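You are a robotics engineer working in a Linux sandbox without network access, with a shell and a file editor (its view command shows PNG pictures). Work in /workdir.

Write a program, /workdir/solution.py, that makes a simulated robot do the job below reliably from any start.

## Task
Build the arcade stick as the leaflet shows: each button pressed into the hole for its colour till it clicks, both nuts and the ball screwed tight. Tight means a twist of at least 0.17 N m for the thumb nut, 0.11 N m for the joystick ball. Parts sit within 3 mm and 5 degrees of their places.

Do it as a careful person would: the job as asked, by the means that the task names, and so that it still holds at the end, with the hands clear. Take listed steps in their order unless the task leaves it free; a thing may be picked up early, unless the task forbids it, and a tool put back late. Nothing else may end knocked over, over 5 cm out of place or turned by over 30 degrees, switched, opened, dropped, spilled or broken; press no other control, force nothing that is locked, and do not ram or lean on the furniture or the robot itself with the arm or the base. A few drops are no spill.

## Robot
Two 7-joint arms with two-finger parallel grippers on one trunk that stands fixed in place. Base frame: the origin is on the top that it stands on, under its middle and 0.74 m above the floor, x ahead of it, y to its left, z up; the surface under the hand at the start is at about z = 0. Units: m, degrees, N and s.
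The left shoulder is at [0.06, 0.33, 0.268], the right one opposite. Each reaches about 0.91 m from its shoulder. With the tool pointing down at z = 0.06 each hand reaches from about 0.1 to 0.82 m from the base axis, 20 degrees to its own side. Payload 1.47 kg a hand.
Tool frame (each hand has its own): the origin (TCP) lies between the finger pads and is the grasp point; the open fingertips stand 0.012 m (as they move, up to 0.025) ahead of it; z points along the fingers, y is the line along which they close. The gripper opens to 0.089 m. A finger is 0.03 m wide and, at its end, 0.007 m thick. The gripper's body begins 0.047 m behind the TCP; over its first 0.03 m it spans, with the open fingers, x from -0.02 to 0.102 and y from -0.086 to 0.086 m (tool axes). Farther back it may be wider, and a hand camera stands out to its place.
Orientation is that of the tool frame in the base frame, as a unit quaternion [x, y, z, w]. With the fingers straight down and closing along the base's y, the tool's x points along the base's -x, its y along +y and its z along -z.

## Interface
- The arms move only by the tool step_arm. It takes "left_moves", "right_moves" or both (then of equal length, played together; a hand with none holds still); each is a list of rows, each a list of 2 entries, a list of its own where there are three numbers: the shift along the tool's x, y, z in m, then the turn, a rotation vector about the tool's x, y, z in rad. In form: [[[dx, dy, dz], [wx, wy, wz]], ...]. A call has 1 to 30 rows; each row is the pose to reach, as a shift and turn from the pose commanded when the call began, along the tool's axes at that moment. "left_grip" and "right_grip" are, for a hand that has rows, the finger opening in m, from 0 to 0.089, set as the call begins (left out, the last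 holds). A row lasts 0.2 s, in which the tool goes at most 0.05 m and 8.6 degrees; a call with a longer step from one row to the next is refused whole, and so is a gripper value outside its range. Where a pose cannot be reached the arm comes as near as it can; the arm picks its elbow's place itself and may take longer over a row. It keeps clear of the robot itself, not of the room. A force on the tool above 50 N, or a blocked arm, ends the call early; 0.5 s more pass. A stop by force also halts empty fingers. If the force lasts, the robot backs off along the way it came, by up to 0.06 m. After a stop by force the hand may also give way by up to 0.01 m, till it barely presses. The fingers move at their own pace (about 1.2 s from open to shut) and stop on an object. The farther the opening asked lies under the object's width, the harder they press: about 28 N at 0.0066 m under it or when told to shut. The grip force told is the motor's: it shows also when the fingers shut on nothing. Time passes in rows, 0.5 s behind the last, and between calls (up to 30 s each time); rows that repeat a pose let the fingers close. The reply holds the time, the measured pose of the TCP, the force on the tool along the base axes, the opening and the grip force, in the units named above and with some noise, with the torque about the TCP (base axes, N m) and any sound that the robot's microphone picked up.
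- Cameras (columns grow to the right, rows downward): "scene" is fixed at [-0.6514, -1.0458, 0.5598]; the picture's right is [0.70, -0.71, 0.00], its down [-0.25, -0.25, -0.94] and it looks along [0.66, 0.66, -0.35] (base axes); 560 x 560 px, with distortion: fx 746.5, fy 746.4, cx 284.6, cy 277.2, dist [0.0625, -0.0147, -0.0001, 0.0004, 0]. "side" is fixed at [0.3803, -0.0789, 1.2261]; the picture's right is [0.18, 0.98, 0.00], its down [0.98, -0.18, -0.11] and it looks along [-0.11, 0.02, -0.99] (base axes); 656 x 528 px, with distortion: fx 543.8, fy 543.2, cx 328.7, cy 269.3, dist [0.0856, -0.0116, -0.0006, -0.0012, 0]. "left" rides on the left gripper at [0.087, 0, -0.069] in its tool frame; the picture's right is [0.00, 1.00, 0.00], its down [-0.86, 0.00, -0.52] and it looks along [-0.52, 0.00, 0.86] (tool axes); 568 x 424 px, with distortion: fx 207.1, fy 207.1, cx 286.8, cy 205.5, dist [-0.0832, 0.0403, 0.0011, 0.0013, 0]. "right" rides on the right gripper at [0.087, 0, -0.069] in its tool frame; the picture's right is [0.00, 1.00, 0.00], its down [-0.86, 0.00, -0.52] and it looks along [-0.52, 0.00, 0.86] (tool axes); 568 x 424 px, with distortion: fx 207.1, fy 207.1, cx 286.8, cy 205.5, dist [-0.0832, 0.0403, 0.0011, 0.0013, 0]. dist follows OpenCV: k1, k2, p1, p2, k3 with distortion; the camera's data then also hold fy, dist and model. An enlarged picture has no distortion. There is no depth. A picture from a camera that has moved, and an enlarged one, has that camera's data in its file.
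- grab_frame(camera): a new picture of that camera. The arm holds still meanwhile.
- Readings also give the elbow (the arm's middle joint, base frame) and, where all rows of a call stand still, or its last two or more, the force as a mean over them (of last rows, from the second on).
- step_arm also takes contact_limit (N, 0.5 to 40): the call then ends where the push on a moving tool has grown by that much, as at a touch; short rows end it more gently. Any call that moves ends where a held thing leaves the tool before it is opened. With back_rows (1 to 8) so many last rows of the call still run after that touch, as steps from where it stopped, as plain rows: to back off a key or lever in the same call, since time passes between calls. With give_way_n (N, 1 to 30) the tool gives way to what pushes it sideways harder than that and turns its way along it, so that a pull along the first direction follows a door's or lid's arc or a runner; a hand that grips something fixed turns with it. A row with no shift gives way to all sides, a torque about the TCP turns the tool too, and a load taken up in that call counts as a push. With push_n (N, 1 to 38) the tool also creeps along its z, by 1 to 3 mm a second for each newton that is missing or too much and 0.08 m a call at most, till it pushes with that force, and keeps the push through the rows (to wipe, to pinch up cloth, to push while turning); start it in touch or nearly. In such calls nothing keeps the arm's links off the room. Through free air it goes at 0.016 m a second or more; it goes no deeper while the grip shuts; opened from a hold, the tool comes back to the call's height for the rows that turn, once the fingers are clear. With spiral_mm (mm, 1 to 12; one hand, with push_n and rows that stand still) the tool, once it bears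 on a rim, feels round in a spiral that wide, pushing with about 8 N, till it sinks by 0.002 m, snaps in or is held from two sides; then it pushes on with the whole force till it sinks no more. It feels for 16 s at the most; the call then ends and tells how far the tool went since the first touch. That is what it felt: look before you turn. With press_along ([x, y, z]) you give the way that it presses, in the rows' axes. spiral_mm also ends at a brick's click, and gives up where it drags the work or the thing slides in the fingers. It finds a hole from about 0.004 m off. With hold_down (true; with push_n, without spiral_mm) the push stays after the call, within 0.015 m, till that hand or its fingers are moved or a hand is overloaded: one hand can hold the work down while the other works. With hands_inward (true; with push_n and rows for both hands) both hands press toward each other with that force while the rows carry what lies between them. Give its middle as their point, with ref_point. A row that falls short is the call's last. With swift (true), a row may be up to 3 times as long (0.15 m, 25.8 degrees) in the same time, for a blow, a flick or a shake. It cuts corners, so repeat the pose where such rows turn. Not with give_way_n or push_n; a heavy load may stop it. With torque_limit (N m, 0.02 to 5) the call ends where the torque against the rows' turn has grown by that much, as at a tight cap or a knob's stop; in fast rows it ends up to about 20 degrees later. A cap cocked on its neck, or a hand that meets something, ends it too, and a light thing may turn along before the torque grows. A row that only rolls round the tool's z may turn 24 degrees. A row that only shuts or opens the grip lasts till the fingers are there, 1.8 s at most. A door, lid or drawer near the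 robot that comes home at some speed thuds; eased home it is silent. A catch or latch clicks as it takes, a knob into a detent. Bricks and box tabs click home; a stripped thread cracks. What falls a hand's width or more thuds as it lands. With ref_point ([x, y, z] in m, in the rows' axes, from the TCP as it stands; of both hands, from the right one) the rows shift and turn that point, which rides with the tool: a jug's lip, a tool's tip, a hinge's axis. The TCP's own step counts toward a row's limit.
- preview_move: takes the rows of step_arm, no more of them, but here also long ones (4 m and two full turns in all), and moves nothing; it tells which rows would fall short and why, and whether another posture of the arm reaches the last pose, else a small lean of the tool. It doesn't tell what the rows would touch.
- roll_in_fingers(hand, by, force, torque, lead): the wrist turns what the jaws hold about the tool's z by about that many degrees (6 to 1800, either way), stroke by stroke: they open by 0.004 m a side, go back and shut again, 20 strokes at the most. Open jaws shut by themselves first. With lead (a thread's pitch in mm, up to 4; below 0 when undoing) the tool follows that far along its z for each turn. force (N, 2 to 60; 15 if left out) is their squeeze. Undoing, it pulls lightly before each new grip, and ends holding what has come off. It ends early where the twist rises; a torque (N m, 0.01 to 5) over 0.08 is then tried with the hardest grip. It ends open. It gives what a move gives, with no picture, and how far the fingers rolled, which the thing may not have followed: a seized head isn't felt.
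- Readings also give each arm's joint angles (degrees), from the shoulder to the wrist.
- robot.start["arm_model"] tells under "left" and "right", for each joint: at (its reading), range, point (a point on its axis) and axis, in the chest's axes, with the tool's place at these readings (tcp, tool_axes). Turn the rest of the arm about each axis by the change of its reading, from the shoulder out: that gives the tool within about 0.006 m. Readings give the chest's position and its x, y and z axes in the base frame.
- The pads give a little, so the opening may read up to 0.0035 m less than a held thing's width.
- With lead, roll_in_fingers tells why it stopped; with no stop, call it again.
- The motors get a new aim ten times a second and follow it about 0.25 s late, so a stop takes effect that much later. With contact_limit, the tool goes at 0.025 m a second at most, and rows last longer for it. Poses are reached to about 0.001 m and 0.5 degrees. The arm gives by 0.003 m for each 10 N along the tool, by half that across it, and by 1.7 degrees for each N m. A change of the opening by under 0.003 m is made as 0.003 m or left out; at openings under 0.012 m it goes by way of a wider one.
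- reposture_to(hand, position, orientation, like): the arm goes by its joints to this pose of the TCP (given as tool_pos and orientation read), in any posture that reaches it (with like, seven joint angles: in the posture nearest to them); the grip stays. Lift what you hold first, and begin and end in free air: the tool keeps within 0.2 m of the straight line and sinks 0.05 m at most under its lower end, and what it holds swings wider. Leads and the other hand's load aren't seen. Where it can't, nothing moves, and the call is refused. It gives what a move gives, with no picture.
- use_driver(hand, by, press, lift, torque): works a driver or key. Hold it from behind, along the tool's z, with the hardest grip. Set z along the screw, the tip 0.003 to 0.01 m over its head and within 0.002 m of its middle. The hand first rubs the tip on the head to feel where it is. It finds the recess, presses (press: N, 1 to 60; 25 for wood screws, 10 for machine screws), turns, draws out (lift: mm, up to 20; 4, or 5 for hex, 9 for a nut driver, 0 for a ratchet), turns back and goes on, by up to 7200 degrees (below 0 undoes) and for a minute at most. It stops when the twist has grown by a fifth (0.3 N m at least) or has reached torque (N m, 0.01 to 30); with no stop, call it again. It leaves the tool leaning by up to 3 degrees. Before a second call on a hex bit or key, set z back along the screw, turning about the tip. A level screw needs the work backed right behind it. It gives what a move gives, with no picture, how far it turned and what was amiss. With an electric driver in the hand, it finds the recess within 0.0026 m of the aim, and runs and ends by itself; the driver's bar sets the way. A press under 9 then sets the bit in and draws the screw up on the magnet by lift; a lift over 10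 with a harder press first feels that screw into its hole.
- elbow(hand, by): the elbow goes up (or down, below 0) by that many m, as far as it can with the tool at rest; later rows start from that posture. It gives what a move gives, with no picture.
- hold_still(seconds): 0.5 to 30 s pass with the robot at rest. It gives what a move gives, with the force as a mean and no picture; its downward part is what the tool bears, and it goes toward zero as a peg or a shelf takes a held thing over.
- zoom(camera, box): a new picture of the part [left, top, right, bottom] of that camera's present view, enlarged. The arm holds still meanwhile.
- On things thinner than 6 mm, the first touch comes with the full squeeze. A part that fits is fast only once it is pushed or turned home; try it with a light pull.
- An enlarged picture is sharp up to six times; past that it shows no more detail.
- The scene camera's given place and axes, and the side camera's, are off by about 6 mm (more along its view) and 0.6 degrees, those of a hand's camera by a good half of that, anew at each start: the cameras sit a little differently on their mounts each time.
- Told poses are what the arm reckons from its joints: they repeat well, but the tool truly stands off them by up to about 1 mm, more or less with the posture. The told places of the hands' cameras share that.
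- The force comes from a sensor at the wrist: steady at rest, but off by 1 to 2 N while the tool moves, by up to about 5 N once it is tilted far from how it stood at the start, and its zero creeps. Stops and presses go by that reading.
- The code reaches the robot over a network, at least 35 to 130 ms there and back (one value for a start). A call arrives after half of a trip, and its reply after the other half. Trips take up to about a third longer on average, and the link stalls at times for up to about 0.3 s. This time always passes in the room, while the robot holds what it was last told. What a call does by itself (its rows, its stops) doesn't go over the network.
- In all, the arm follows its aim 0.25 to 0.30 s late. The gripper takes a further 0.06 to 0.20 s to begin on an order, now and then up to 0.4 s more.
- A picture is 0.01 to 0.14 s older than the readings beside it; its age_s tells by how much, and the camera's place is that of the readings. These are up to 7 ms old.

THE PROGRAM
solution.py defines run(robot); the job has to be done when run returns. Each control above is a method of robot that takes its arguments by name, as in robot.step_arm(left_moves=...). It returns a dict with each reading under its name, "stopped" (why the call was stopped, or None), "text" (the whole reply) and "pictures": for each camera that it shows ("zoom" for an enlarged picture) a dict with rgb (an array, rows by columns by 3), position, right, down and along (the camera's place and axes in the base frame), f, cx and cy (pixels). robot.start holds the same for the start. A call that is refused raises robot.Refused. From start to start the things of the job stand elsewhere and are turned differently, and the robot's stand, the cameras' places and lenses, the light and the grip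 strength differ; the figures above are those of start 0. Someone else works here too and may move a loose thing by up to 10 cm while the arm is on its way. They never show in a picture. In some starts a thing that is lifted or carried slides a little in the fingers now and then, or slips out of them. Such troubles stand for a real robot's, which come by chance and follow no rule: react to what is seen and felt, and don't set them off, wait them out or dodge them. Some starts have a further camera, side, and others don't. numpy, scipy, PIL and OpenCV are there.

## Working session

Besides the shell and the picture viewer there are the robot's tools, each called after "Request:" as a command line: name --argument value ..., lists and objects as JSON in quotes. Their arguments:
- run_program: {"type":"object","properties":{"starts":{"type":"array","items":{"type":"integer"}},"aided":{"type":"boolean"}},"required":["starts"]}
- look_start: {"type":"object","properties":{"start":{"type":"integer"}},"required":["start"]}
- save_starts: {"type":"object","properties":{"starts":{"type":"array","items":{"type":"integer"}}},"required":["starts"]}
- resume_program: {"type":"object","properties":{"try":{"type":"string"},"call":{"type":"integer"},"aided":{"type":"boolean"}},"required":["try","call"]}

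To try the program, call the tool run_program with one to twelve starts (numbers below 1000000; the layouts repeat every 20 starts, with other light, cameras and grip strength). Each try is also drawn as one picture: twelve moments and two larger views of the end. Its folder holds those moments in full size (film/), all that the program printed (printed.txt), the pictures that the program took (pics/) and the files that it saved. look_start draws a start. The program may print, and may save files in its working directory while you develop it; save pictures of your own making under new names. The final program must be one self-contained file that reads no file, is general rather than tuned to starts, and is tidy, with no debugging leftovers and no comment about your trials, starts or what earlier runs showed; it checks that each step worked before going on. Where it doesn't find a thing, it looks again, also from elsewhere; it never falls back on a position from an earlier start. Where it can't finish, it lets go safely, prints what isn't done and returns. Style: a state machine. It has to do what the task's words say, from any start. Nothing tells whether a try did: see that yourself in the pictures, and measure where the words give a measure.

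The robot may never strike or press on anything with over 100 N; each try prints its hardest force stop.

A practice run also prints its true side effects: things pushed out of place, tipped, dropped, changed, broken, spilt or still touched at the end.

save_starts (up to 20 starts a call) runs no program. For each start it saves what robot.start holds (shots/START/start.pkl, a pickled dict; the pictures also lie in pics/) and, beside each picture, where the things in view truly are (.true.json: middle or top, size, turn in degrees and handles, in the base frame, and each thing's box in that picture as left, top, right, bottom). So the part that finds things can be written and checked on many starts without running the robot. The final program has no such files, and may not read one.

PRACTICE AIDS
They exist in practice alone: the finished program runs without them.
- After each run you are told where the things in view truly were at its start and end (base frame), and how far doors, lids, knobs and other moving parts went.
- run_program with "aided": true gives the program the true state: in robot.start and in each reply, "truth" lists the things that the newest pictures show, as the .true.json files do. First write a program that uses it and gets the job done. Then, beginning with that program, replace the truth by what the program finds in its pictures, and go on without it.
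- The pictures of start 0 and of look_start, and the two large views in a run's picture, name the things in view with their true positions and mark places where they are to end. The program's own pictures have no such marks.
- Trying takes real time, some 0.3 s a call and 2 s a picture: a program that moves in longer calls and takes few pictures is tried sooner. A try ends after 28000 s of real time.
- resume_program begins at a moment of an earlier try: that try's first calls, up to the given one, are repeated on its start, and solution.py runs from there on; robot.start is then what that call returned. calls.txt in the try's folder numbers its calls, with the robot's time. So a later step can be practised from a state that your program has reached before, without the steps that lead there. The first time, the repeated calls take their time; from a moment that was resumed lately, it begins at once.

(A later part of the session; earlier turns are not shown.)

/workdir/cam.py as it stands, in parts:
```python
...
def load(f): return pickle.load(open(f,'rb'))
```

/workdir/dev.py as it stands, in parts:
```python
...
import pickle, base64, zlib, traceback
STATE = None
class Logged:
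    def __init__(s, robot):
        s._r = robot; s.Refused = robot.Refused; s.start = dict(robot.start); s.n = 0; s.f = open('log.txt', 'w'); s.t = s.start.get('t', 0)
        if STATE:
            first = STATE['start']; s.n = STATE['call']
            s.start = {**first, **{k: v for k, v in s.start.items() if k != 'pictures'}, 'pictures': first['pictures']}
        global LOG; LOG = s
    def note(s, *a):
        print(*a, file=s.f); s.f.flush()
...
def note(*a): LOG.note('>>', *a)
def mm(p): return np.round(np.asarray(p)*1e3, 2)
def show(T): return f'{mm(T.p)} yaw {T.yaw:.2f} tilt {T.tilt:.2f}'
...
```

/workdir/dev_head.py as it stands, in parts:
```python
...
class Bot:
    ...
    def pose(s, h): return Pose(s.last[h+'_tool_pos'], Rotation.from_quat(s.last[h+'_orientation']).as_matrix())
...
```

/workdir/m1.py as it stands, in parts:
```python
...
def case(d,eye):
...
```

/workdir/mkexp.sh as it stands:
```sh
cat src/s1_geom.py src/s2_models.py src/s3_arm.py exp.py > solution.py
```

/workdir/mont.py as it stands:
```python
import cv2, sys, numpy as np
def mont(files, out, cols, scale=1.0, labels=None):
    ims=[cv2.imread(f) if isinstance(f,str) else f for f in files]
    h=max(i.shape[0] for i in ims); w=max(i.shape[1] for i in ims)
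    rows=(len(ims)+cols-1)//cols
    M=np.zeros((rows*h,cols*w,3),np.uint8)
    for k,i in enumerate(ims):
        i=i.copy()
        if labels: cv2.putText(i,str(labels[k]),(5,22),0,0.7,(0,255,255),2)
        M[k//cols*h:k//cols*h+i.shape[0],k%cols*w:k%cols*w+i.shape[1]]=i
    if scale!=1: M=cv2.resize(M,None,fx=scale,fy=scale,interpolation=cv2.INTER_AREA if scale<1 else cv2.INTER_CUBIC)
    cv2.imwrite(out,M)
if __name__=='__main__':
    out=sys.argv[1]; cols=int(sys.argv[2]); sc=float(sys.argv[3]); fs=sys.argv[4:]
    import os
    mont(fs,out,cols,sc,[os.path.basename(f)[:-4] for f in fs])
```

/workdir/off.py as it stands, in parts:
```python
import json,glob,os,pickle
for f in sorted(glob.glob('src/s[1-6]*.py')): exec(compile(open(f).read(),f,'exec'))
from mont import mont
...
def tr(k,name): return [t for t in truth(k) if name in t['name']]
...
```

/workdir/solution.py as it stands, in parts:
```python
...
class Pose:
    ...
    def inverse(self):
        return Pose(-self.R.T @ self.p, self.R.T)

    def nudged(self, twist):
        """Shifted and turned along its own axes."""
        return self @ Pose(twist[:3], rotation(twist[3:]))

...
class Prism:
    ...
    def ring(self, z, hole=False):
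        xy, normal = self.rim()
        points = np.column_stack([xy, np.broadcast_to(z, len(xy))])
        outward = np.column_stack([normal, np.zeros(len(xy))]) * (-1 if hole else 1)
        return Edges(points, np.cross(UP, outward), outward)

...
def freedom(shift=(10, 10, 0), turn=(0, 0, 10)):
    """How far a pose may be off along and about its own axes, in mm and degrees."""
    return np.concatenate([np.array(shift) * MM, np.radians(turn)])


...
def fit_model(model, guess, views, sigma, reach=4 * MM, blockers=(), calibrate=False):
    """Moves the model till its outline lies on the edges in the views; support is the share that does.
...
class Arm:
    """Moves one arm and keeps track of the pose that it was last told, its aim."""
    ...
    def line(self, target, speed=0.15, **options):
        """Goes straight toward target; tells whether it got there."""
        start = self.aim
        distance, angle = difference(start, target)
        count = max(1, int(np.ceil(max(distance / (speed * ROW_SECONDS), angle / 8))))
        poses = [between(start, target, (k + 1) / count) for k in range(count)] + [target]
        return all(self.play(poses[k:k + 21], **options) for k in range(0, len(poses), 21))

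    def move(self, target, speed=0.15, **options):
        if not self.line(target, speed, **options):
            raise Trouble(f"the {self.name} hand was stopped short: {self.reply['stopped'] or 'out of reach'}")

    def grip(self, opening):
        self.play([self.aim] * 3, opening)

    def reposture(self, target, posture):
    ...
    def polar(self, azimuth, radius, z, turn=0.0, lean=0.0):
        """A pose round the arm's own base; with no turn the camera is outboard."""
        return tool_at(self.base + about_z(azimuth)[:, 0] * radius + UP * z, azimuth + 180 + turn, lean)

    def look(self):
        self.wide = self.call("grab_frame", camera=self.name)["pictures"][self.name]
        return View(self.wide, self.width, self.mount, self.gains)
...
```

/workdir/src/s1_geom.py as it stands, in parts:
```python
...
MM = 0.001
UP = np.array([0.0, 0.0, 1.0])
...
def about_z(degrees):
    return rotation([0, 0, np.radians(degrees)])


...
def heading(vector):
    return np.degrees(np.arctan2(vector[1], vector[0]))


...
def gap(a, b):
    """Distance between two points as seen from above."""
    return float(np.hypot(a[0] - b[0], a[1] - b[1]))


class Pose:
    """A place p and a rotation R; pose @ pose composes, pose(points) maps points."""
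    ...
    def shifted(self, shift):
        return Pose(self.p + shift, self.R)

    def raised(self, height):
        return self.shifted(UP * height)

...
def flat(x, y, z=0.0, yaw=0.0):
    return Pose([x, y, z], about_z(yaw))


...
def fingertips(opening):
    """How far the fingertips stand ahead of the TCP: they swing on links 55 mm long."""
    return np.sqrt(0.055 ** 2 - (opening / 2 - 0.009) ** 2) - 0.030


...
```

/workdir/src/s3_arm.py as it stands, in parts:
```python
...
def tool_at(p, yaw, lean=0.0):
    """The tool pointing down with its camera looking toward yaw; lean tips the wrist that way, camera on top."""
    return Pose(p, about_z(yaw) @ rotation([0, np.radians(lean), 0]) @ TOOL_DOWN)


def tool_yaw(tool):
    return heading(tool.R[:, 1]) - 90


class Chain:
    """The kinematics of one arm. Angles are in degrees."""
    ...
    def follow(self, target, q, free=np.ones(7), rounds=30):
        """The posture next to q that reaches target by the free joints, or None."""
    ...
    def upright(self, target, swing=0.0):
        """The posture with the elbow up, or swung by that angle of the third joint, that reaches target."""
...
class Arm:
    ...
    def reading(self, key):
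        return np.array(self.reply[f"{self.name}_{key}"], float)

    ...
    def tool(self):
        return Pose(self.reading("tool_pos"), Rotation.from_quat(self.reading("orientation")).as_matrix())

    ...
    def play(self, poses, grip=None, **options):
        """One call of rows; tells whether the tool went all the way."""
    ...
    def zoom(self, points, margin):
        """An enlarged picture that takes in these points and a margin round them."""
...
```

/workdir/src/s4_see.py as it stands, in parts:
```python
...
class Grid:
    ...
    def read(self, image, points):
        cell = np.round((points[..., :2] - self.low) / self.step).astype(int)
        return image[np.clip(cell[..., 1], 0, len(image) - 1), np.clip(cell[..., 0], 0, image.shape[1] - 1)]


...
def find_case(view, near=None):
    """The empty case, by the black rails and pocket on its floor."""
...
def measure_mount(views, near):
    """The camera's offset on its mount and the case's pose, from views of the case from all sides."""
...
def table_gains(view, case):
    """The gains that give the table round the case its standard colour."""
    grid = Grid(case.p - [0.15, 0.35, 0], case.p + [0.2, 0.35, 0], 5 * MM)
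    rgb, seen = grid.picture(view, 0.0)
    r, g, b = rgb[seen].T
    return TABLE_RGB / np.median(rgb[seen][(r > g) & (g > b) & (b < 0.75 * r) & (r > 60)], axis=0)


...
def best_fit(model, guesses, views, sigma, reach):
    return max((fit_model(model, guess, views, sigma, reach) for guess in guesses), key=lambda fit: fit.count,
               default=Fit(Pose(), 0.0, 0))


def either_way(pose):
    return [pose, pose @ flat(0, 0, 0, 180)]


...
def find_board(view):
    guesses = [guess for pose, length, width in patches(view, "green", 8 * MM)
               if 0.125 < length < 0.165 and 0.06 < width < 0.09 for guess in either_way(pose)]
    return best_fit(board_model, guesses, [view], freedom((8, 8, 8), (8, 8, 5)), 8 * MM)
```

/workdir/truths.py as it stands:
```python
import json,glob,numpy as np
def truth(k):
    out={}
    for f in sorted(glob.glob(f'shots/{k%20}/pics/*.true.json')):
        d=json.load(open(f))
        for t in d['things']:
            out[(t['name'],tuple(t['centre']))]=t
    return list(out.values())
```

```bash
cd /workdir && cat >> off.py <<'EOF'
C20={k:Pose(*v) for k,v in pickle.load(open('my/cases20.pkl','rb')).items()}
_s=pickle.load(open('shots/5/start.pkl','rb')); _chest=Pose(_s['chest position'],np.array(_s['chest axes']).T)
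ch={h:Chain(_s['arm_model'][h],_chest) for h in('left','right')}
EOF
python3 - <<'EOF'
exec(open('off.py').read())
def pgrip(A,B,lean,depth=8*MM):
    A,B=np.array([*A,0])*MM,np.array([*B,0])*MM; d=gap(A,B)
    return tool_at((A+B)/2-UP*depth,heading(B-A)+90,lean)@Pose([.015,0,-fingertips(d-.03)])
pairs=[((-15,5),(61,-20)),((-15,5),(23,-20)),((-35,52),(23,-20)),((-35,52),(-15,5)),((-15,5),(-15,-35)),((-15,-35),(23,20))]
c=ch['left']
for k in (1,2,4,6,8,12,15):
    t=tr(k,'panel')[0]; P=flat(*t['centre'][:2],.028,t['yaw']); C=C20[k].raised(.05)
    for A,B in pairs:
        g=pgrip(A,B,45); out=[]
        for X in(P,C):
            q0=c.upright(X@g); row=[]
            if q0 is None: out.append('None'); continue
            for sw in(-80,-40,0,40,80):
                q=q0.copy()
                for u in(.25,.5,.75,1):
                    if q is not None: q[2]=sw*u; q=c.follow(X@g,q,np.array([1,1,0,1,1,1,1]))
                row.append('-' if q is None else f'{q[3]:.0f}/{q[6]%360:.0f}')
            out.append(' '.join(row))
        print(k,f'{tool_yaw(C@g):.0f}',' > '.join(out))
EOF
```

```text
1 -18 159/162 159/160 159/160 159/159 160/156 > 133/151 136/180 137/187 137/195 135/229
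1 -33 162/165 164/158 164/156 165/153 167/136 > 134/143 137/174 137/181 137/188 134/219
1 -51 166/161 167/156 168/154 168/151 172/129 > 134/131 136/166 136/174 136/181 132/210
1 -67 172/148 171/152 171/151 171/150 177/122 > 139/126 140/161 140/167 139/173 136/196
1 -90 190/110 186/136 182/158 179/183 174/232 > 151/161 151/164 150/164 150/165 150/169
1 55 130/126 134/165 134/176 133/186 129/219 > 165/235 163/210 162/205 161/201 158/186
2 -18 139/95 141/151 140/160 139/167 135/187 > 128/141 131/172 132/182 131/192 128/225
2 -33 144/79 146/150 145/155 145/160 141/175 > 131/133 133/167 133/176 133/184 129/214
2 -51 - 150/149 150/152 149/155 147/164 > 132/121 134/159 134/168 133/177 129/203
2 -67 156/139 154/148 154/149 153/150 153/153 > 138/116 139/155 138/162 137/168 134/189
2 -90 173/136 171/149 170/153 169/156 164/178 > 152/161 153/159 153/159 153/159 153/156
2 55 115/136 120/167 120/182 120/197 116/229 > 151/199 151/202 151/202 151/203 152/205
4 -18 141/97 143/154 142/161 141/168 137/188 > 128/141 131/172 132/182 131/192 128/225
4 -33 - 148/152 148/157 147/161 144/176 > 131/133 133/167 133/176 133/184 129/214
4 -51 - 152/151 152/153 151/156 149/165 > 132/121 134/159 134/168 133/177 129/203
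4 -67 157/145 156/150 156/150 156/151 155/154 > 138/116 139/155 138/162 137/168 134/189
4 -90 176/136 173/149 173/152 172/156 166/183 > 152/161 153/159 153/159 153/159 153/156
4 55 119/137 123/168 124/182 124/196 119/230 > 151/199 151/202 151/202 151/203 152/205
6 -18 158/159 157/160 158/161 157/161 157/163 > 133/151 136/180 137/187 137/195 135/229
6 -33 161/165 162/159 162/157 163/155 165/141 > 134/143 137/174 137/181 137/188 134/219
6 -51 164/162 166/157 166/155 167/152 170/133 > 134/131 136/166 136/174 136/181 132/210
6 -67 170/152 170/153 170/152 170/150 176/122 > 139/126 140/161 140/167 139/173 136/196
6 -90 192/112 187/135 184/153 180/175 173/227 > 151/161 151/164 150/164 150/165 150/169
6 55 131/129 135/166 135/177 134/188 130/221 > 165/235 163/210 162/205 161/201 158/186
8 -18 155/136 153/157 153/160 152/162 150/175 > 116/149 120/177 121/189 122/202 118/236
8 -33 158/155 158/156 158/156 158/156 158/156 > 117/139 121/169 122/182 121/195 118/226
8 -51 161/157 161/154 162/154 162/153 163/147 > 117/126 121/160 121/173 120/186 115/214
8 -67 165/152 165/152 165/151 165/150 168/138 > 122/117 125/154 124/166 123/177 119/202
8 -90 185/119 181/142 178/155 175/171 169/217 > 136/115 137/155 136/162 136/169 132/191
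8 55 125/129 129/165 129/177 128/190 124/222 > 151/205 152/208 152/209 152/209 152/212
12 -18 139/122 142/164 142/172 141/180 137/210 > 109/155 113/179 115/192 115/207 112/241
12 -33 144/115 146/161 146/167 145/173 141/198 > 109/143 113/171 114/185 114/200 110/231
12 -51 146/97 148/157 148/162 147/167 144/187 > 108/130 112/160 112/176 111/191 107/218
12 -67 155/138 153/155 153/158 152/160 150/171 > 113/120 116/153 116/168 114/181 110/205
12 -90 168/171 170/160 171/156 172/149 175/121 > 126/112 128/152 127/163 126/173 122/196
12 55 139/157 143/184 144/191 144/198 142/243 > 148/205 149/211 150/212 150/213 151/221
15 -18 135/103 138/153 137/163 136/172 131/195 > 128/141 131/172 132/182 131/192 128/225
15 -33 141/91 143/151 142/158 141/164 137/182 > 131/133 133/167 133/176 133/184 129/214
15 -51 - 147/149 146/154 145/158 142/171 > 132/121 134/159 134/168 133/177 129/203
15 -67 - 151/148 151/150 150/152 149/159 > 138/116 139/155 138/162 137/168 134/189
15 -90 170/146 169/151 169/151 169/151 174/132 > 152/161 153/159 153/159 153/159 153/156
15 55 118/142 123/172 123/185 123/200 119/235 > 151/199 151/202 151/202 151/203 152/205
```

```bash
cd /workdir
cat > build.py <<'EOF'
"""build.py [exp|dev|final] [run_dir call]: concatenates the sources into solution.py"""
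import sys,glob,pickle,base64,zlib,os
mode=sys.argv[1]
parts=sorted(glob.glob('src/s[1-6]*.py' if mode=='exp' else 'src/s*.py'))+(['exp.py'] if mode=='exp' else [])+([] if mode=='final' else ['dev.py'])
s=''.join(open(f).read() for f in parts)
if len(sys.argv)>2:
    d=sys.argv[2]; st={'call':int(sys.argv[3])}
    first=[f for f in sorted(glob.glob('runs/*_start'+d.rstrip('/').split('_start')[1]+'/start.pkl'))][0]
    start=pickle.load(open(first,'rb')); start['pictures']={h:start['pictures'][h] for h in('left','right')}
    for p in start['pictures'].values(): p['rgb']=p['rgb']*0
    st['start']=start
    for f in glob.glob(d+'/state*.pkl'):
        pass
    f=f'{d}/state{int(sys.argv[3]):04d}.pkl'
    if os.path.exists(f): st['state']=open(f,'rb').read()
    s=s.replace('STATE = None','STATE = pickle.loads(zlib.decompress(base64.b64decode(%r)))'%base64.b64encode(zlib.compress(pickle.dumps(st))))
open('solution.py','w').write(s); compile(s,'solution.py','exec'); print(len(s.split('\n')),'lines')
EOF
cat > exp.py <<'EOF'

def go(a, T, like=None):
    a.reposture(T, a.chain.upright(T) if like is None else like)
def travel(a, T, z=.17):
    if a.aim.p[2] < z-.002: a.move(a.aim.raised(z-a.aim.p[2]))
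    H = T.raised(max(0, z-T.p[2])); go(a, H)
    if H.p[2] > T.p[2]+1e-4: a.move(T)
def corners(T, solid):
    return T(np.concatenate([solid.ring(z).points for z in (solid.z0, solid.z1)]))
def pgrip(A, B, lean=45, depth=8*MM):
    A, B = np.array([*A, 0])*MM, np.array([*B, 0])*MM; d = gap(A, B)
    return tool_at((A+B)/2-UP*depth, heading(B-A)+90, lean) @ Pose([.015, 0, -fingertips(d-.03)]), d
def bestyaw(a, poses_of, yaws):
    def m(y):
        qs = [a.chain.upright(T) for T in poses_of(y)]
        return max(999 if q is None else abs(q[6]) for q in qs)
    return min(yaws, key=m)
def run(robot):
    L, R = Arm(robot, 'left'), Arm(robot, 'right')
    for a in (R, L):
        a.move(Pose(a.polar(heading(a.aim.p-a.base), min(0.38, gap(a.aim.p, a.base)), 0.33).p, a.aim.R))
    park = {L: L.polar(-5, .38, .33), R: R.polar(-65, .38, .33)}
    go(R, park[R]); go(L, L.polar(-65, .36, .33, 0, 22)); case = find_case(L.look())
    for a in (L, R):
        d = case.p-a.base; r = np.clip(gap(case.p, a.base), .27, .56); vs = []
        for turn, z in ((0, .24), (120, .24), (60, .15), (-60, .15), (-120, .24)):
            go(a, a.polar(heading(d), r, z, turn)); vs.append(a.look())
        a.mount, case = measure_mount(vs, case); a.gains = table_gains(vs[0], case)
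        note(a.name, 'mount', mm(a.mount[:3]), np.degrees(a.mount[3:]).round(2), show(case), a.gains)
        go(a, park[a])
    # board
    a = L; travel(a, tool_at([.448, .173, .16], 90)); v = a.look(); f = find_board(v); note('board', show(f.pose), f.support)
    z = a.zoom(corners(f.pose, CARD), 8*MM); f = best_fit(board_model, either_way(f.pose), [z], freedom((5, 5, 5), (5, 5, 3)), 3*MM); note('board', show(f.pose), f.support)
    B = f.pose; goal = case @ flat(.04, 0, RAIL_Z*MM)
    g = lambda y: tool_at(UP*(4*MM+fingertips(.016)), y)
    y = bestyaw(a, lambda y: [B @ g(y), goal @ g(y)], (0, 180)); G = g(y)
    a.grip(.034); travel(a, (B @ G).nudged([0, 0, -.05, 0, 0, 0])); v = a.look(); z = a.zoom(corners(B, CARD), 8*MM)
    f = fit_model(board_model, B, [z], freedom((5, 5, 5), (5, 5, 3)), 3*MM); note('board', show(f.pose), f.support); B = f.pose
    a.move(B @ G, contact_limit=8); a.grip(0); a.move(a.aim.raised(.05))
    travel(a, (goal @ G).raised(.05)); v = a.look()
    f = fit_model(board_model, a.tool @ G.inverse(), [v], freedom((3, 3, 3), (3, 3, 3)), 3*MM); G2 = f.pose.inverse() @ a.tool
    note('held', show(G2 @ G.inverse()), f.support)
    c = fit_model(case_model, case, [v], freedom((3, 3, 3), (0, 0, 1)), 2*MM, [(f.pose, [CARD, BLOCK])]); note('case', show(c.pose), c.support, c.count)
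    goal = c.pose @ flat(.04, 0, RAIL_Z*MM)
    a.move((goal @ G2).raised(.016)); a.look(); a.line((goal @ G2).raised(-.004), contact_limit=5); note('seat', mm((a.tool @ G2.inverse()).p-goal.p))
    a.grip(.03); a.move(a.aim.raised(.08)); a.look(); travel(a, park[a])
    # joystick
    a = R; J = flat(.407, .025, 0, 130); goal = case @ flat(-.085, -.008, FLOOR_Z*MM)
    g = lambda y: tool_at(UP*(20*MM+fingertips(.054)), y)
    y = bestyaw(a, lambda y: [J @ g(y)], (0, 90, 180, 270)); G = g(y)
    a.grip(.075); travel(a, (J @ G).raised(.11)); a.look(); z = a.zoom(corners(J, BODY), 25*MM)
    f = fit_model(joystick_model, J, [z], freedom((5, 5, 5), (0, 0, 5))); note('joy', show(f.pose), f.support); J = f.pose
    a.move((J @ G).raised(.05)); a.look(); a.zoom(corners(J, BODY), 25*MM)
    a.move(J @ G, contact_limit=8); a.grip(0); a.move(a.aim.raised(.05))
    y2 = bestyaw(a, lambda y: [goal @ g(y)], (0, 180)); goal = goal @ flat(0, 0, 0, y2-y)
    travel(a, (goal @ G).raised(.05)); v = a.look(); H = a.tool @ G.inverse(); z = a.zoom(corners(H, BODY), 15*MM)
    f = fit_model(joystick_model, H, [z], freedom((3, 3, 3), (2, 2, 2)), 3*MM); G2 = f.pose.inverse() @ a.tool; note('held', show(G2 @ G.inverse()), f.support)
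    c = fit_model(case_model, case, [v], freedom((3, 3, 3), (0, 0, 1)), 2*MM, [(H, [BODY]), (case @ flat(.04, 0, RAIL_Z*MM), [CARD, BLOCK])]); note('case', show(c.pose), c.support, c.count)
    goal = c.pose @ flat(-.085, -.008, FLOOR_Z*MM, y2-y)
    a.move((goal @ G2).raised(.014)); a.look(); a.zoom(corners(goal, BODY), 15*MM); a.line((goal @ G2).raised(-.004), contact_limit=6); note('seat', mm((a.tool @ G2.inverse()).p-goal.p))
    a.grip(.066); a.move(a.aim.raised(.1)); a.look()
    # panel
    P = flat(.226, .211, .028, -100); G, d = pgrip((-15, 5), (61, -20)); goal = case.raised(PANEL_Z*MM)
    note([None if q is None else q.round() for q in (a.chain.upright(P @ G), a.chain.upright(goal @ G))])
    a.grip(d-.007); travel(a, (goal @ G).raised(.07), .2); v = a.look()
    c = fit_model(case_model, case, [v], freedom((3, 3, 3), (0, 0, 1)), 2*MM, [(case @ flat(-.085, -.008, .008), [BODY]), (case @ flat(.04, 0, RAIL_Z*MM), [CARD, BLOCK])]); note('case', show(c.pose), c.support, c.count)
    goal = c.pose.raised(PANEL_Z*MM)
    travel(a, (P @ G).raised(.06), .2); v = a.look()
    f = fit_model(panel_model, P, [v], freedom((5, 5, 5), (0, 0, 3))); note('panel', show(f.pose), f.support); P = f.pose
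    a.move((P @ G).raised(.015)); a.move(P @ G, contact_limit=6); a.grip(0); a.grip(0); a.move(a.aim.raised(.08), .06)
    def held():
        v = a.look(); f = fit_model(panel_model, a.tool @ G.inverse(), [v], freedom((4, 4, 4), (4, 4, 3))); G2 = f.pose.inverse() @ a.tool
        note('held', show(G @ G2.inverse()), f.support); return G2
    G2 = held(); a.move((goal @ G2).raised(.058), .1); G2 = held(); a.move((goal @ G2).raised(.016), .05); G2 = held(); a.move((goal @ G2).raised(.014), .05)
    a.line((goal @ G2).raised(-.004), contact_limit=5); note('seat', mm((a.tool @ G2.inverse()).p-goal.p)); held()
    a.grip(d-.012); a.move(a.aim.raised(.09)); a.look()
    pickle.dump((L.mount, R.mount, L.gains, R.gains, case.p, case.R), open('cal.pkl', 'wb'))
EOF
python3 build.py exp
```

```text
932 lines
```

Request:
run_program --starts '[25]'

```text
start 25: the program ran to its end; ended at 124 s after 89 calls; force stops 0; side effects: none; picture: runs/011_start25/film.png
truly, at the start (base frame, m): circuit board middle [0.448, 0.173, 0.018], turned 166.0 degrees; joystick unit middle [0.407, 0.025, 0.039], turned 130.0 degrees; button panel middle [0.226, 0.211, 0.026], turned -100.0 degrees; shaft sleeve middle [0.502, -0.367, 0.015], turned -168.0 degrees; dust washer middle [0.404, -0.475, 0.019], turned -90.0 degrees; thumb nut middle [0.156, -0.484, 0.007], turned 28.0 degrees; thumb nut middle [0.484, -0.001, 0.007], turned -60.0 degrees; orange arcade button middle [0.445, -0.131, 0.015], turned 175.0 degrees; teal arcade button middle [0.375, -0.195, 0.015], turned -122.0 degrees; white arcade button middle [0.274, -0.311, 0.015], turned 132.0 degrees; purple arcade button middle [0.234, -0.59, 0.015], turned 36.0 degrees; teal arcade button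 middle [0.13, -0.239, 0.015], turned 89.0 degrees; purple arcade button middle [0.469, -0.296, 0.015], turned 174.0 degrees; orange arcade button middle [0.19, -0.375, 0.015], turned 162.0 degrees; white arcade button middle [-0.009, -0.427, 0.015], turned 128.0 degrees; start button middle [0.4, -0.071, 0.015], turned 77.0 degrees
truly, at the end (base frame, m): circuit board middle [0.249, -0.14, 0.018], turned -90.0 degrees; joystick unit middle [0.241, -0.019, 0.051], turned 180.0 degrees; button panel middle [0.229, 0.213, 0.026], turned -102.0 degrees; shaft sleeve middle [0.502, -0.367, 0.015], turned -168.0 degrees; dust washer middle [0.404, -0.475, 0.019], turned -90.0 degrees; thumb nut middle [0.156, -0.484, 0.007], turned 28.0 degrees; thumb nut middle [0.484, -0.001, 0.007], turned -60.0 degrees; orange arcade button middle [0.445, -0.131, 0.015], turned 175.0 degrees; teal arcade button middle [0.375, -0.195, 0.015], turned -122.0 degrees; white arcade button middle [0.274, -0.311, 0.015], turned 132.0 degrees; purple arcade button middle [0.234, -0.59, 0.015], turned 36.0 degrees; teal arcade button middle [0.13, -0.239, 0.015], turned 89.0 degrees; purple arcade button middle [0.469, -0.296, 0.015], turned 174.0 degrees; orange arcade button middle [0.19, -0.375, 0.015], turned 162.0 degrees; white arcade button middle [-0.009, -0.427, 0.015], turned 128.0 degrees; start button middle [0.4, -0.071, 0.015], turned 77.0 degrees
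Traceback (most recent call last):
  File "solution.py", line 929, in run
    try: _run(r)
         ~~~~^^^
  File "solution.py", line 876, in run
    a.move((P @ G).raised(.015)); a.move(P @ G, contact_limit=6); a.grip(0); a.grip(0); a.move(a.aim.raised(.08), .06)
                                                                                        ~~~~~~^^^^^^^^^^^^^^^^^^^^^^^^
  File "solution.py", line 667, in move
    raise Trouble(f"the {self.name} hand was stopped short: {self.reply['stopped'] or 'out of reach'}")
<run_path>.Trouble: the right hand was stopped short: stopped in row 4 (right hand): the held thing left the tool; the commanded pose is now the measured one
```

```bash
cd /workdir && grep -v -E 'grab_frame|zoom' runs/011_start25/log.txt | sed -n '1,200p' | cut -c1-260 | grep -v ' repo ' | head -70; ls runs/011_start25/p0*.png | tr '\n' ' ' | sed 's/runs.011_start25.//g'
```

```text
#1 1s step r  p 371.9,-276.4,330.3 q 72,-47,-40,127,-28,92,-139 F -0.2,0.4,0.0 Tz 0.00 w 88.7/0 
#2 3s step l  p 379.3,124.5,330.5 q 5,-21,23,119,8,80,-155 F 0.0,0.0,0.0 Tz 0.00 w 88.7/0 
>> left mount [ 2.49 -5.79 -2.45] [-0.26  0.3   0.18] [ 249.67 -100.14    0.  ] yaw -90.15 tilt 0.00 [1.3559322  1.44584035 1.57601713]
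>> right mount [ 1.72 -0.5   0.35] [ 0.17  0.14 -0.18] [ 249.66 -100.07    0.  ] yaw -90.33 tilt 0.00 [1.30857394 1.38282821 1.46672894]
#29 50s step l  p 447.9,173.0,160.2 q 21,-5,1,134,0,51,-68 F -0.1,-0.1,0.0 Tz 0.00 w 88.7/0 
>> board [448.36 172.31  11.52] yaw 165.51 tilt 10.82 0.9769230769230769
>> board [447.8  172.57  11.81] yaw 165.66 tilt 11.37 0.9692307692307692
#32 53s step l {'left_grip': 0.034} p 447.9,173.0,160.4 q 21,-5,1,134,0,51,-68 F 0.0,-0.2,0.2 Tz 0.00 w 33.9/0 
#33 54s step l  p 448.2,173.2,169.7 q 21,-6,1,133,0,52,-68 F 0.2,-0.1,-0.1 Tz 0.00 w 33.9/0 
#35 57s step l  p 452.7,187.4,89.3 q 15,4,0,138,18,40,-12 F 0.3,0.0,0.2 Tz -0.01 w 33.9/0 
>> board [447.95 172.08  11.75] yaw 165.54 tilt 10.79 0.9690721649484536
#38 60s step l {'contact_limit': 8} p 449.5,177.2,40.0 q 16,11,2,139,20,32,-13 F 0.1,0.0,0.0 Tz 0.00 w 33.9/0 
#39 62s step l {'left_grip': 0.0} p 449.8,177.0,40.3 q 16,11,2,139,20,32,-13 F 0.1,-0.2,0.1 Tz 0.00 w 15.9/28 
#40 63s step l  p 449.5,177.4,90.2 q 16,4,1,138,17,40,-10 F 0.1,0.0,-0.7 Tz 0.00 w 15.9/28 
#41 65s step l  p 450.0,177.1,170.1 q 16,-5,1,133,14,54,-6 F 0.2,-0.1,-0.4 Tz -0.01 w 15.9/28 
#43 70s step l  p 249.4,-140.2,88.5 q 67,18,1,119,-0,44,158 F 0.1,-0.1,-0.2 Tz 0.00 w 15.9/28 
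>> held [-0.73 -0.13 -0.17] yaw 0.06 tilt 0.25 1.0
>> case [ 2.4954e+02 -9.9300e+01  7.0000e-02] yaw -90.09 tilt 0.00 0.7651515151515151 101
#45 71s step l  p 249.4,-139.0,54.3 q 67,22,1,120,-0,39,158 F 0.0,0.0,-0.4 Tz 0.00 w 15.9/28 
#47 73s step l {'contact_limit': 5} p 249.5,-139.1,39.9 q 67,23,1,120,-0,37,158 F -0.1,-0.3,0.8 Tz 0.01 w 15.9/28 stopped in row 2 (left hand): the force on the tool changed by as much as was asked; the commanded pose now lies on the row's line, as far along a
>> seat [ 0.15 -0.45  1.51]
#48 75s step l {'left_grip': 0.03} p 249.5,-139.0,39.8 q 67,23,1,120,-0,37,158 F 0.2,-0.3,0.1 Tz 0.00 w 29.9/0 
#49 76s step l  p 250.2,-138.8,120.4 q 67,14,1,118,-0,48,158 F 0.1,0.0,-0.2 Tz 0.00 w 29.9/0 
#51 77s step l  p 249.4,-139.2,170.0 q 67,10,1,114,-0,56,158 F 0.1,0.0,0.0 Tz 0.00 w 29.9/0 
#53 83s step r {'right_grip': 0.075} p 220.5,-674.2,330.3 q -66,-19,0,119,0,80,-0 F -0.3,0.4,-0.3 Tz 0.00 w 74.8/0 
#55 87s step r  p 406.6,24.8,152.3 q 46,10,-0,118,0,52,6 F 0.3,-0.2,-0.3 Tz -0.01 w 74.8/0 
>> joy [408.2   22.31  -1.18] yaw 129.74 tilt 0.00 0.9264705882352942
#58 88s step r  p 407.5,22.3,90.5 q 46,16,-0,122,-0,43,6 F -0.1,0.2,-0.1 Tz 0.00 w 74.8/0 
#61 92s step r {'contact_limit': 8} p 408.1,22.6,40.7 q 45,22,0,123,-0,36,6 F -0.1,-0.2,-0.1 Tz -0.01 w 74.8/0 
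#62 94s step r {'right_grip': 0.0} p 408.0,22.5,40.7 q 45,22,0,123,-0,35,6 F 0.3,-0.2,0.0 Tz -0.01 w 53.9/28 
#63 95s step r  p 408.0,22.2,91.0 q 45,16,0,122,-0,43,6 F 0.3,0.5,-1.4 Tz -0.01 w 53.9/28 
#64 96s step r  p 407.6,22.4,169.8 q 44,8,1,117,-0,55,6 F -0.1,0.0,-1.5 Tz -0.01 w 53.9/27 
#66 99s step r  p 242.2,-15.2,99.5 q 59,-8,1,149,0,39,-30 F 0.0,-0.1,-1.2 Tz 0.00 w 53.9/28 
>> held [ 0.55 -1.48 -1.24] yaw -0.69 tilt 2.70 0.7333333333333333
>> case [ 250.07 -100.59    0.34] yaw -90.27 tilt 0.00 0.8571428571428571 84
#69 101s step r  p 242.8,-15.9,62.6 q 58,-2,1,152,5,29,-34 F -0.1,0.0,-1.4 Tz 0.00 w 53.9/28 
#72 102s step r {'contact_limit': 6} p 243.4,-16.1,57.9 q 58,-2,1,152,5,28,-34 F -0.2,0.0,-1.6 Tz 0.00 w 53.9/28 stopped in row 1 (right hand): the force on the tool changed by as much as was asked; the commanded pose now lies on the row's line, as far along a
>> seat [ 0.65 -0.13  8.87]
#73 104s step r {'right_grip': 0.066} p 243.4,-16.1,57.8 q 58,-2,1,152,5,28,-34 F 0.0,0.1,-0.1 Tz 0.00 w 66.4/0 
#74 105s step r  p 243.1,-15.5,158.0 q 57,-16,1,146,4,48,-33 F 0.0,0.2,-0.2 Tz -0.01 w 66.4/0 
>> [array([  58.,   34.,    0.,  108.,   56.,   58., -134.]), array([  25.,    7.,    0.,  143.,   32.,   69., -158.])]
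#76 107s step r {'right_grip': 0.073} p 243.0,-15.4,157.9 q 57,-16,1,146,4,48,-33 F 0.0,0.2,-0.2 Tz -0.01 w 72.5/0 
#77 108s step r  p 242.7,-15.9,199.6 q 57,-20,2,142,3,56,-32 F 0.3,0.0,-0.3 Tz -0.01 w 72.5/0 
#79 112s step r  p 247.1,-124.9,138.6 q 24,-3,-0,141,29,80,-153 F 0.0,-0.5,-0.3 Tz -0.05 w 72.5/0 
>> case [ 2.5057e+02 -1.0071e+02 -1.9000e-01] yaw -90.27 tilt 0.00 0.9487179487179487 111
#81 114s step r  p 246.8,-124.3,200.1 q 24,-10,-0,137,28,90,-148 F 0.0,-0.1,-0.8 Tz -0.04 w 72.5/0 
#83 117s step r  p 219.1,187.1,106.3 q 53,27,5,109,51,61,-127 F 0.2,-0.1,-0.5 Tz 0.00 w 72.5/0 
>> panel [228.56 210.39  28.28] yaw -100.39 tilt 0.00 0.9541666666666667
#85 118s step r  p 222.4,186.6,62.0 q 54,32,4,109,53,58,-132 F 0.1,-0.2,-0.1 Tz -0.02 w 72.5/0 
#86 120s step r {'contact_limit': 6} p 221.5,186.8,47.2 q 54,34,4,109,54,56,-133 F 0.1,-0.4,-0.5 Tz -0.05 w 72.5/0 
#87 122s step r {'right_grip': 0.0} p 220.9,187.1,48.7 q 54,34,5,109,54,56,-133 F -1.8,-0.1,3.5 Tz -0.13 w 50.8/27 
#88 123s step r {'right_grip': 0.0} p 220.9,187.0,48.8 q 54,34,5,109,54,56,-133 F -1.6,0.8,2.5 Tz -0.10 w 50.8/26 
#89 124s step r  p 221.7,185.8,83.4 q 53,29,5,110,52,58,-130 F 0.0,-0.6,-0.6 Tz -0.07 w 16.8/1 stopped in row 4 (right hand): the held thing left the tool; the commanded pose is now the measured one stopped in row 4 (right hand): the held thing left the tool; 
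Traceback (most recent call last):
  File "solution.py", line 929, in run
    try: _run(r)
         ~~~~^^^
  File "solution.py", line 876, in run
    a.move((P @ G).raised(.015)); a.move(P @ G, contact_limit=6); a.grip(0); a.grip(0); a.move(a.aim.raised(.08), .06)
                                                                                        ~~~~~~^^^^^^^^^^^^^^^^^^^^^^^^
  File "solution.py", line 667, in move
    raise Trouble(f"the {self.name} hand was stopped short: {self.reply['stopped'] or 'out of reach'}")
<run_path>.Trouble: the right hand was stopped short: stopped in row 4 (right hand): the held thing left the tool; the commanded pose is now the measured one

p0005.png p0007.png p0009.png p0011.png p0013.png p0015.png p0018.png p0020.png p0022.png p0024.png p0026.png p0030.png p0031.png p0036.png p0037.png p0044.png p0046.png p0050.png p0056.png p0057.png p0059.png p0060.png p0067.png p0068.png p0070.png p0071.png p0075.png p0080.png p0084.png 
```

```bash
cd /workdir && python3 mont.py my/a.png 4 0.8 runs/011_start25/p00{44,50,57,60,68,71,75,84}.png; grep -h -v like runs/006_start0/printed.txt | cut -c1-190 | head -40
```

```text
1.7 reposture_to [0.42, 0.2002, 0.2006] q [  20  -15    0  137    0   58 -100] F [0.1, 0.1, -0.1] T [0.0, 0.01, 0.0] w 0.0889 0.1 
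4.6 reposture_to [0.2997, 0.3006, 0.1496] q [  7 -44   0 167   0  57   7] F [0.3, -0.1, 0.1] T [0.01, 0.04, 0.0] w 0.0889 0.0 
7.6 reposture_to [0.3507, -0.0993, 0.1498] q [ 55  14   1 113   0  53  76] F [0.2, 0.0, 0.1] T [0.0, 0.02, 0.0] w 0.0889 0.1 
10.2 reposture_to [0.4205, 0.2994, 0.1499] q [  4 -15   1 146   0  49 125] F [0.1, -0.2, 0.2] T [0.02, 0.02, 0.0] w 0.0889 0.1 
13.1 step_arm [0.4197, 0.3, 0.15] q [  4 -15   1 146   0  49 124] F [0.0, 0.1, -0.2] T [-0.02, 0.0, 0.0] w 0.0727 0.1 
0 [ 25.354338    -3.55146402   0.         141.28071568  -8.1548467
  86.71228599 172.24995303]
20 [  5.25910619  -3.79206186  20.         141.31832686  -7.32196272
  86.5445232  171.21064096]
-20 [ 45.45143551  -3.76835718 -20.         141.24017462  -8.97816761
  86.89647932 173.28070497]
14.8 reposture_to [0.2596, 0.2733, 0.1345] q [ 23  -4   3 142  -8  86 172] F [0.2, 0.3, 0.4] T [-0.06, -0.02, 0.04] w 0.0727 0.2 
16.1 step_arm [0.2606, 0.2739, 0.0696] q [ 22   6   3 144  -9  75 174] F [0.2, 0.5, 0.7] T [-0.11, -0.05, 0.05] w 0.0727 0.1 
17.8 step_arm [0.2597, 0.2728, 0.0466] q [ 22  10   3 144  -9  71 175] F [-0.1, 0.3, 0.6] T [-0.08, -0.07, 0.02] w 0.0727 0.1 
20.3 step_arm [0.2594, 0.2731, 0.0473] q [ 22  10   3 144  -9  71 174] F [-0.4, 0.9, 4.9] T [-0.09, -0.01, 0.04] w 0.0518 26.8 
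22.6 step_arm [0.2593, 0.273, 0.0765] q [ 22   5   3 144  -9  76 174] F [0.3, 0.7, -1.4] T [-0.14, 0.02, 0.06] w 0.0518 26.5 
24.1 hold_still [0.2592, 0.2731, 0.0763] q [ 22   5   3 144  -9  76 174] F [0.3, 0.6, -1.5] T [-0.12, 0.04, 0.06] w 0.0518 27.0 
   truth button panel [0.269, 0.295, 0.055] -108.0 0
34.8 hold_still [0.2592, 0.2731, 0.0763] q [ 22   5   3 144  -9  76 174] F [0.3, 0.6, -1.4] T [-0.13, 0.03, 0.06] w 0.0518 26.6 
   truth button panel [0.269, 0.295, 0.055] -108.0 0
36.9 step_arm [0.2599, 0.2733, 0.0476] q [ 22  10   3 144  -9  71 174] F [0.2, 0.7, -0.9] T [-0.17, -0.03, 0.08] w 0.0518 27.0 
38.9 step_arm [0.2598, 0.2732, 0.0476] q [ 22  10   3 144  -9  71 175] F [0.0, 0.3, 0.8] T [-0.08, -0.07, 0.02] w 0.0731 0.0 
40.0 step_arm [0.2603, 0.2731, 0.0703] q [ 22   6   3 144  -9  75 174] F [0.2, 0.3, 0.5] T [-0.08, -0.03, 0.03] w 0.0731 0.1 
41.7 step_arm [0.2599, 0.2734, 0.0484] q [ 22   9   3 144 -10  71 175] F [0.2, 0.4, 0.5] T [-0.09, -0.02, 0.05] w 0.0731 0.0 
44.2 step_arm [0.2598, 0.2733, 0.0487] q [ 22   9   3 144  -9  71 175] F [-0.7, 0.5, 4.7] T [-0.07, 0.0, 0.07] w 0.0508 26.8 
46.2 step_arm [0.2597, 0.2736, 0.078] q [ 22   5   3 144  -9  77 174] F [0.1, 0.6, -1.5] T [-0.13, 0.02, 0.05] w 0.049 27.5 
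47.8 hold_still [0.2597, 0.2736, 0.0778] q [ 22   5   3 144  -9  77 174] F [0.0, 0.6, -1.0] T [-0.16, -0.02, 0.05] w 0.049 26.9 
   truth button panel [0.271, 0.296, 0.051] -109.0 5
58.5 hold_still [0.2597, 0.2736, 0.0778] q [ 22   5   3 144  -9  77 174] F [0.4, 0.7, -1.3] T [-0.15, 0.03, 0.08] w 0.049 27.0 
   truth button panel [0.271, 0.296, 0.051] -109.0 5
60.6 step_arm [0.2604, 0.273, 0.053] q [ 22   9   3 144 -10  72 175] F [0.2, 0.6, 1.4] T [-0.06, -0.01, 0.06] w 0.0479 24.5 stopped in row 7 (left hand): the force on the tool changed by as 
62.6 step_arm [0.2604, 0.273, 0.0529] q [ 22   9   3 144 -10  72 175] F [0.3, 0.7, 0.6] T [-0.11, -0.03, 0.08] w 0.0731 0.0 
63.7 step_arm [0.2598, 0.2741, 0.0696] q [ 22   6   3 144  -9  75 174] F [0.1, 0.6, 0.4] T [-0.09, -0.02, 0.06] w 0.0731 0.0 
65.3 step_arm [0.2606, 0.2727, 0.0499] q [ 22   9   3 144  -9  71 175] F [0.3, 0.8, 0.8] T [-0.14, -0.04, 0.09] w 0.0731 0.1 
67.8 step_arm [0.2609, 0.2728, 0.0508] q [ 22   9   3 144 -10  72 175] F [-0.1, 1.4, 5.3] T [-0.19, 0.11, -0.04] w 0.0493 25.9 
70.0 step_arm [0.2602, 0.2732, 0.08] q [ 22   4   3 144  -9  77 174] F [0.3, 0.5, -1.5] T [-0.12, 0.04, 0.06] w 0.0493 25.6 
71.6 hold_still [0.2601, 0.2732, 0.08] q [ 22   4   3 144  -9  77 174] F [0.2, 0.7, -1.5] T [-0.14, 0.02, 0.07] w 0.0493 26.0 
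   truth button panel [0.271, 0.295, 0.055] -110.0 0
82.3 hold_still [0.2601, 0.2732, 0.08] q [ 22   4   3 144  -9  77 174] F [0.0, 0.6, -1.4] T [-0.14, -0.01, 0.05] w 0.0493 26.0 
   truth button panel [0.271, 0.295, 0.055] -110.0 0
```

View /workdir/my/a.png

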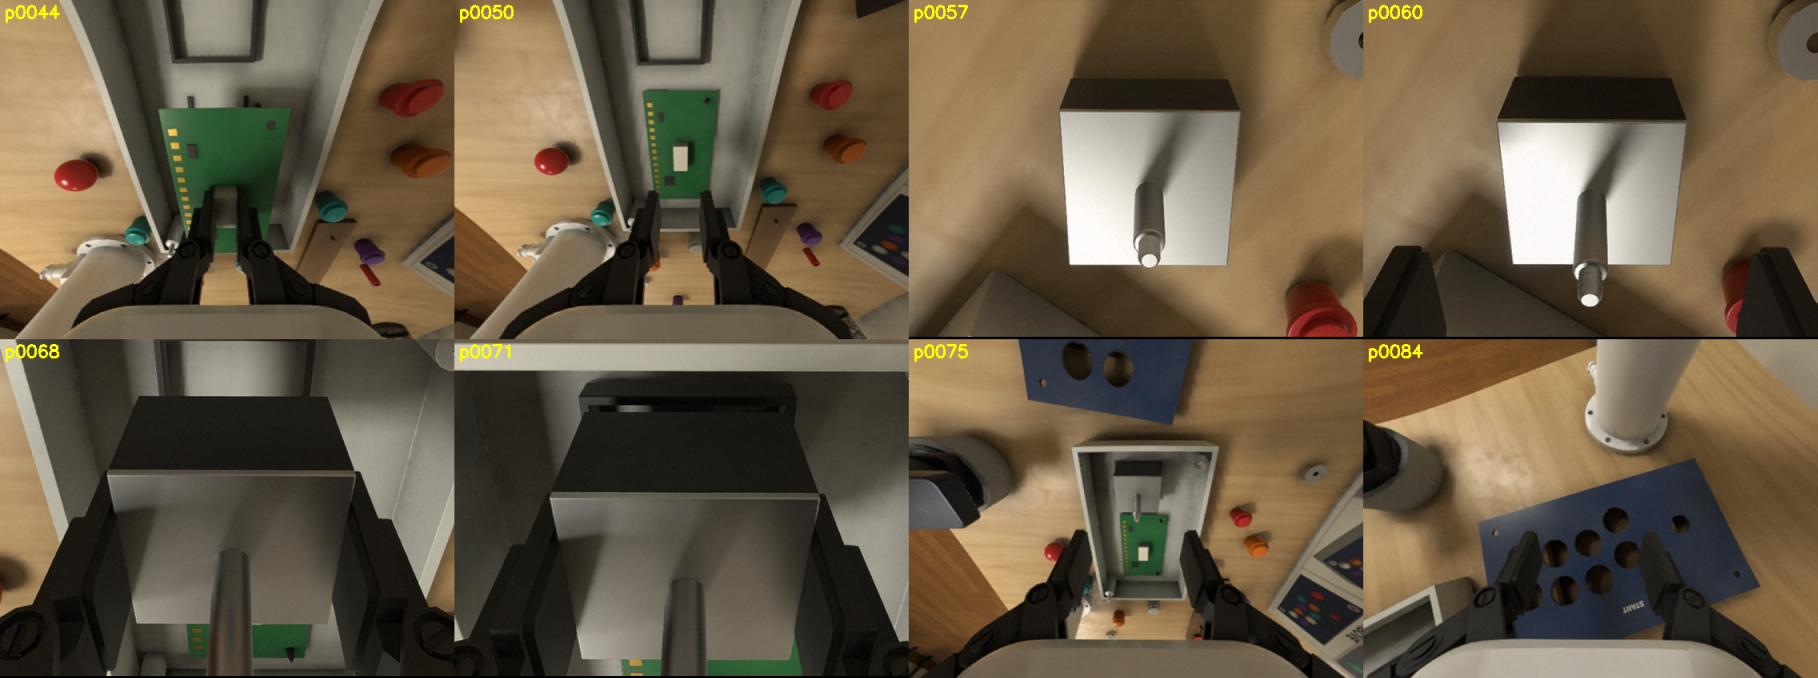

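```bash
cd /workdir && cp exp.py exp_full1.py && python3 - <<'EOF'
s=open('exp.py').read(); s=s[:s.index('def run(robot)')]
s+='''
def pg(A, B, lean, depth, side=0):
    A, B = np.array([*A, 0])*MM, np.array([*B, 0])*MM; d = gap(A, B); l = np.radians(lean)
    T = tool_at((A+B)/2-UP*depth*MM, heading(B-A)+90, lean)
    mid = depth*MM*(1/np.tan(l)-np.tan(l))/2
    return T.shifted(about_z(heading(B-A)+90)[:, 0]*(mid+side*MM)) @ Pose([.015, 0, -fingertips(d-.03)]), d
def run(robot):
    a = Arm(robot, 'right'); a.mount = np.r_[np.array([1.72, -.5, .35])*MM, np.radians([.17, .14, -.18])]; a.gains = np.array([1.31, 1.38, 1.47])
    P = flat(.2286, .2104, .028, -100.4)
    def trial(A, B, lean, depth, side=0, sq=None):
        nonlocal P
        G, d = pg(A, B, lean, depth, side)
        a.line((P @ G).raised(.035), grip=d-.009)
        f = fit_model(panel_model, P, [a.look()], freedom((5, 5, 3), (0, 0, 3)), 8*MM); P = f.pose
        a.line((P @ G).raised(.008)); ok = a.line(P @ G, contact_limit=6); a.grip(0); w0 = a.width; fz = a.reading('ft_force')[2]; up = (a.tool.p-(P @ G).p)[2]
        T = a.aim; held = a.line(T.raised(.012), .04); w1 = a.width
        if held:
            held = a.play([T.shifted([x, y, z]) for x, y, z in ((0, 0, .03), (.02, 0, .03), (-.02, 0, .03), (0, .02, .03), (0, -.02, .03), (0, 0, .05), (0, 0, .012), (0, 0, .012))])
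        res = 'LOST'
        if held:
            f = fit_model(panel_model, a.tool @ G.inverse(), [a.look()], freedom((4, 4, 4), (4, 4, 3))); E = G @ a.tool.inverse() @ f.pose
            res = f'{mm(E.p).round(1)} tilt {E.tilt:.1f} yaw {E.yaw:.1f} w {a.width*1e3:.1f}'
            a.line(T.raised(.0005), contact_limit=3)
        print(A, B, lean, depth, side, 'ok' if ok else 'BUMP', f'z {P.p[2]*1e3:.1f} w {w0*1e3:.1f} {w1*1e3:.1f} Fz {fz:.1f} up {up*1e3:.1f}', res)
        a.grip(d-.012); a.line(a.aim.raised(.03))
    for depth in (8, 4, 5, 6, 7, 8, 9, 10, 11, 12): trial((-15, 5), (61, -20), 45, depth)
    for lean, depth in ((35, 5), (35, 8), (25, 5), (25, 7), (55, 5), (55, 8)): trial((-15, 5), (61, -20), lean, depth)
    for depth in (4, 6, 8, 10): trial((-15, 5), (23, -20), 45, depth)
'''
open('exp.py','w').write(s)
EOF
python3 build.py exp runs/011_start25 84
```

```text
900 lines
```

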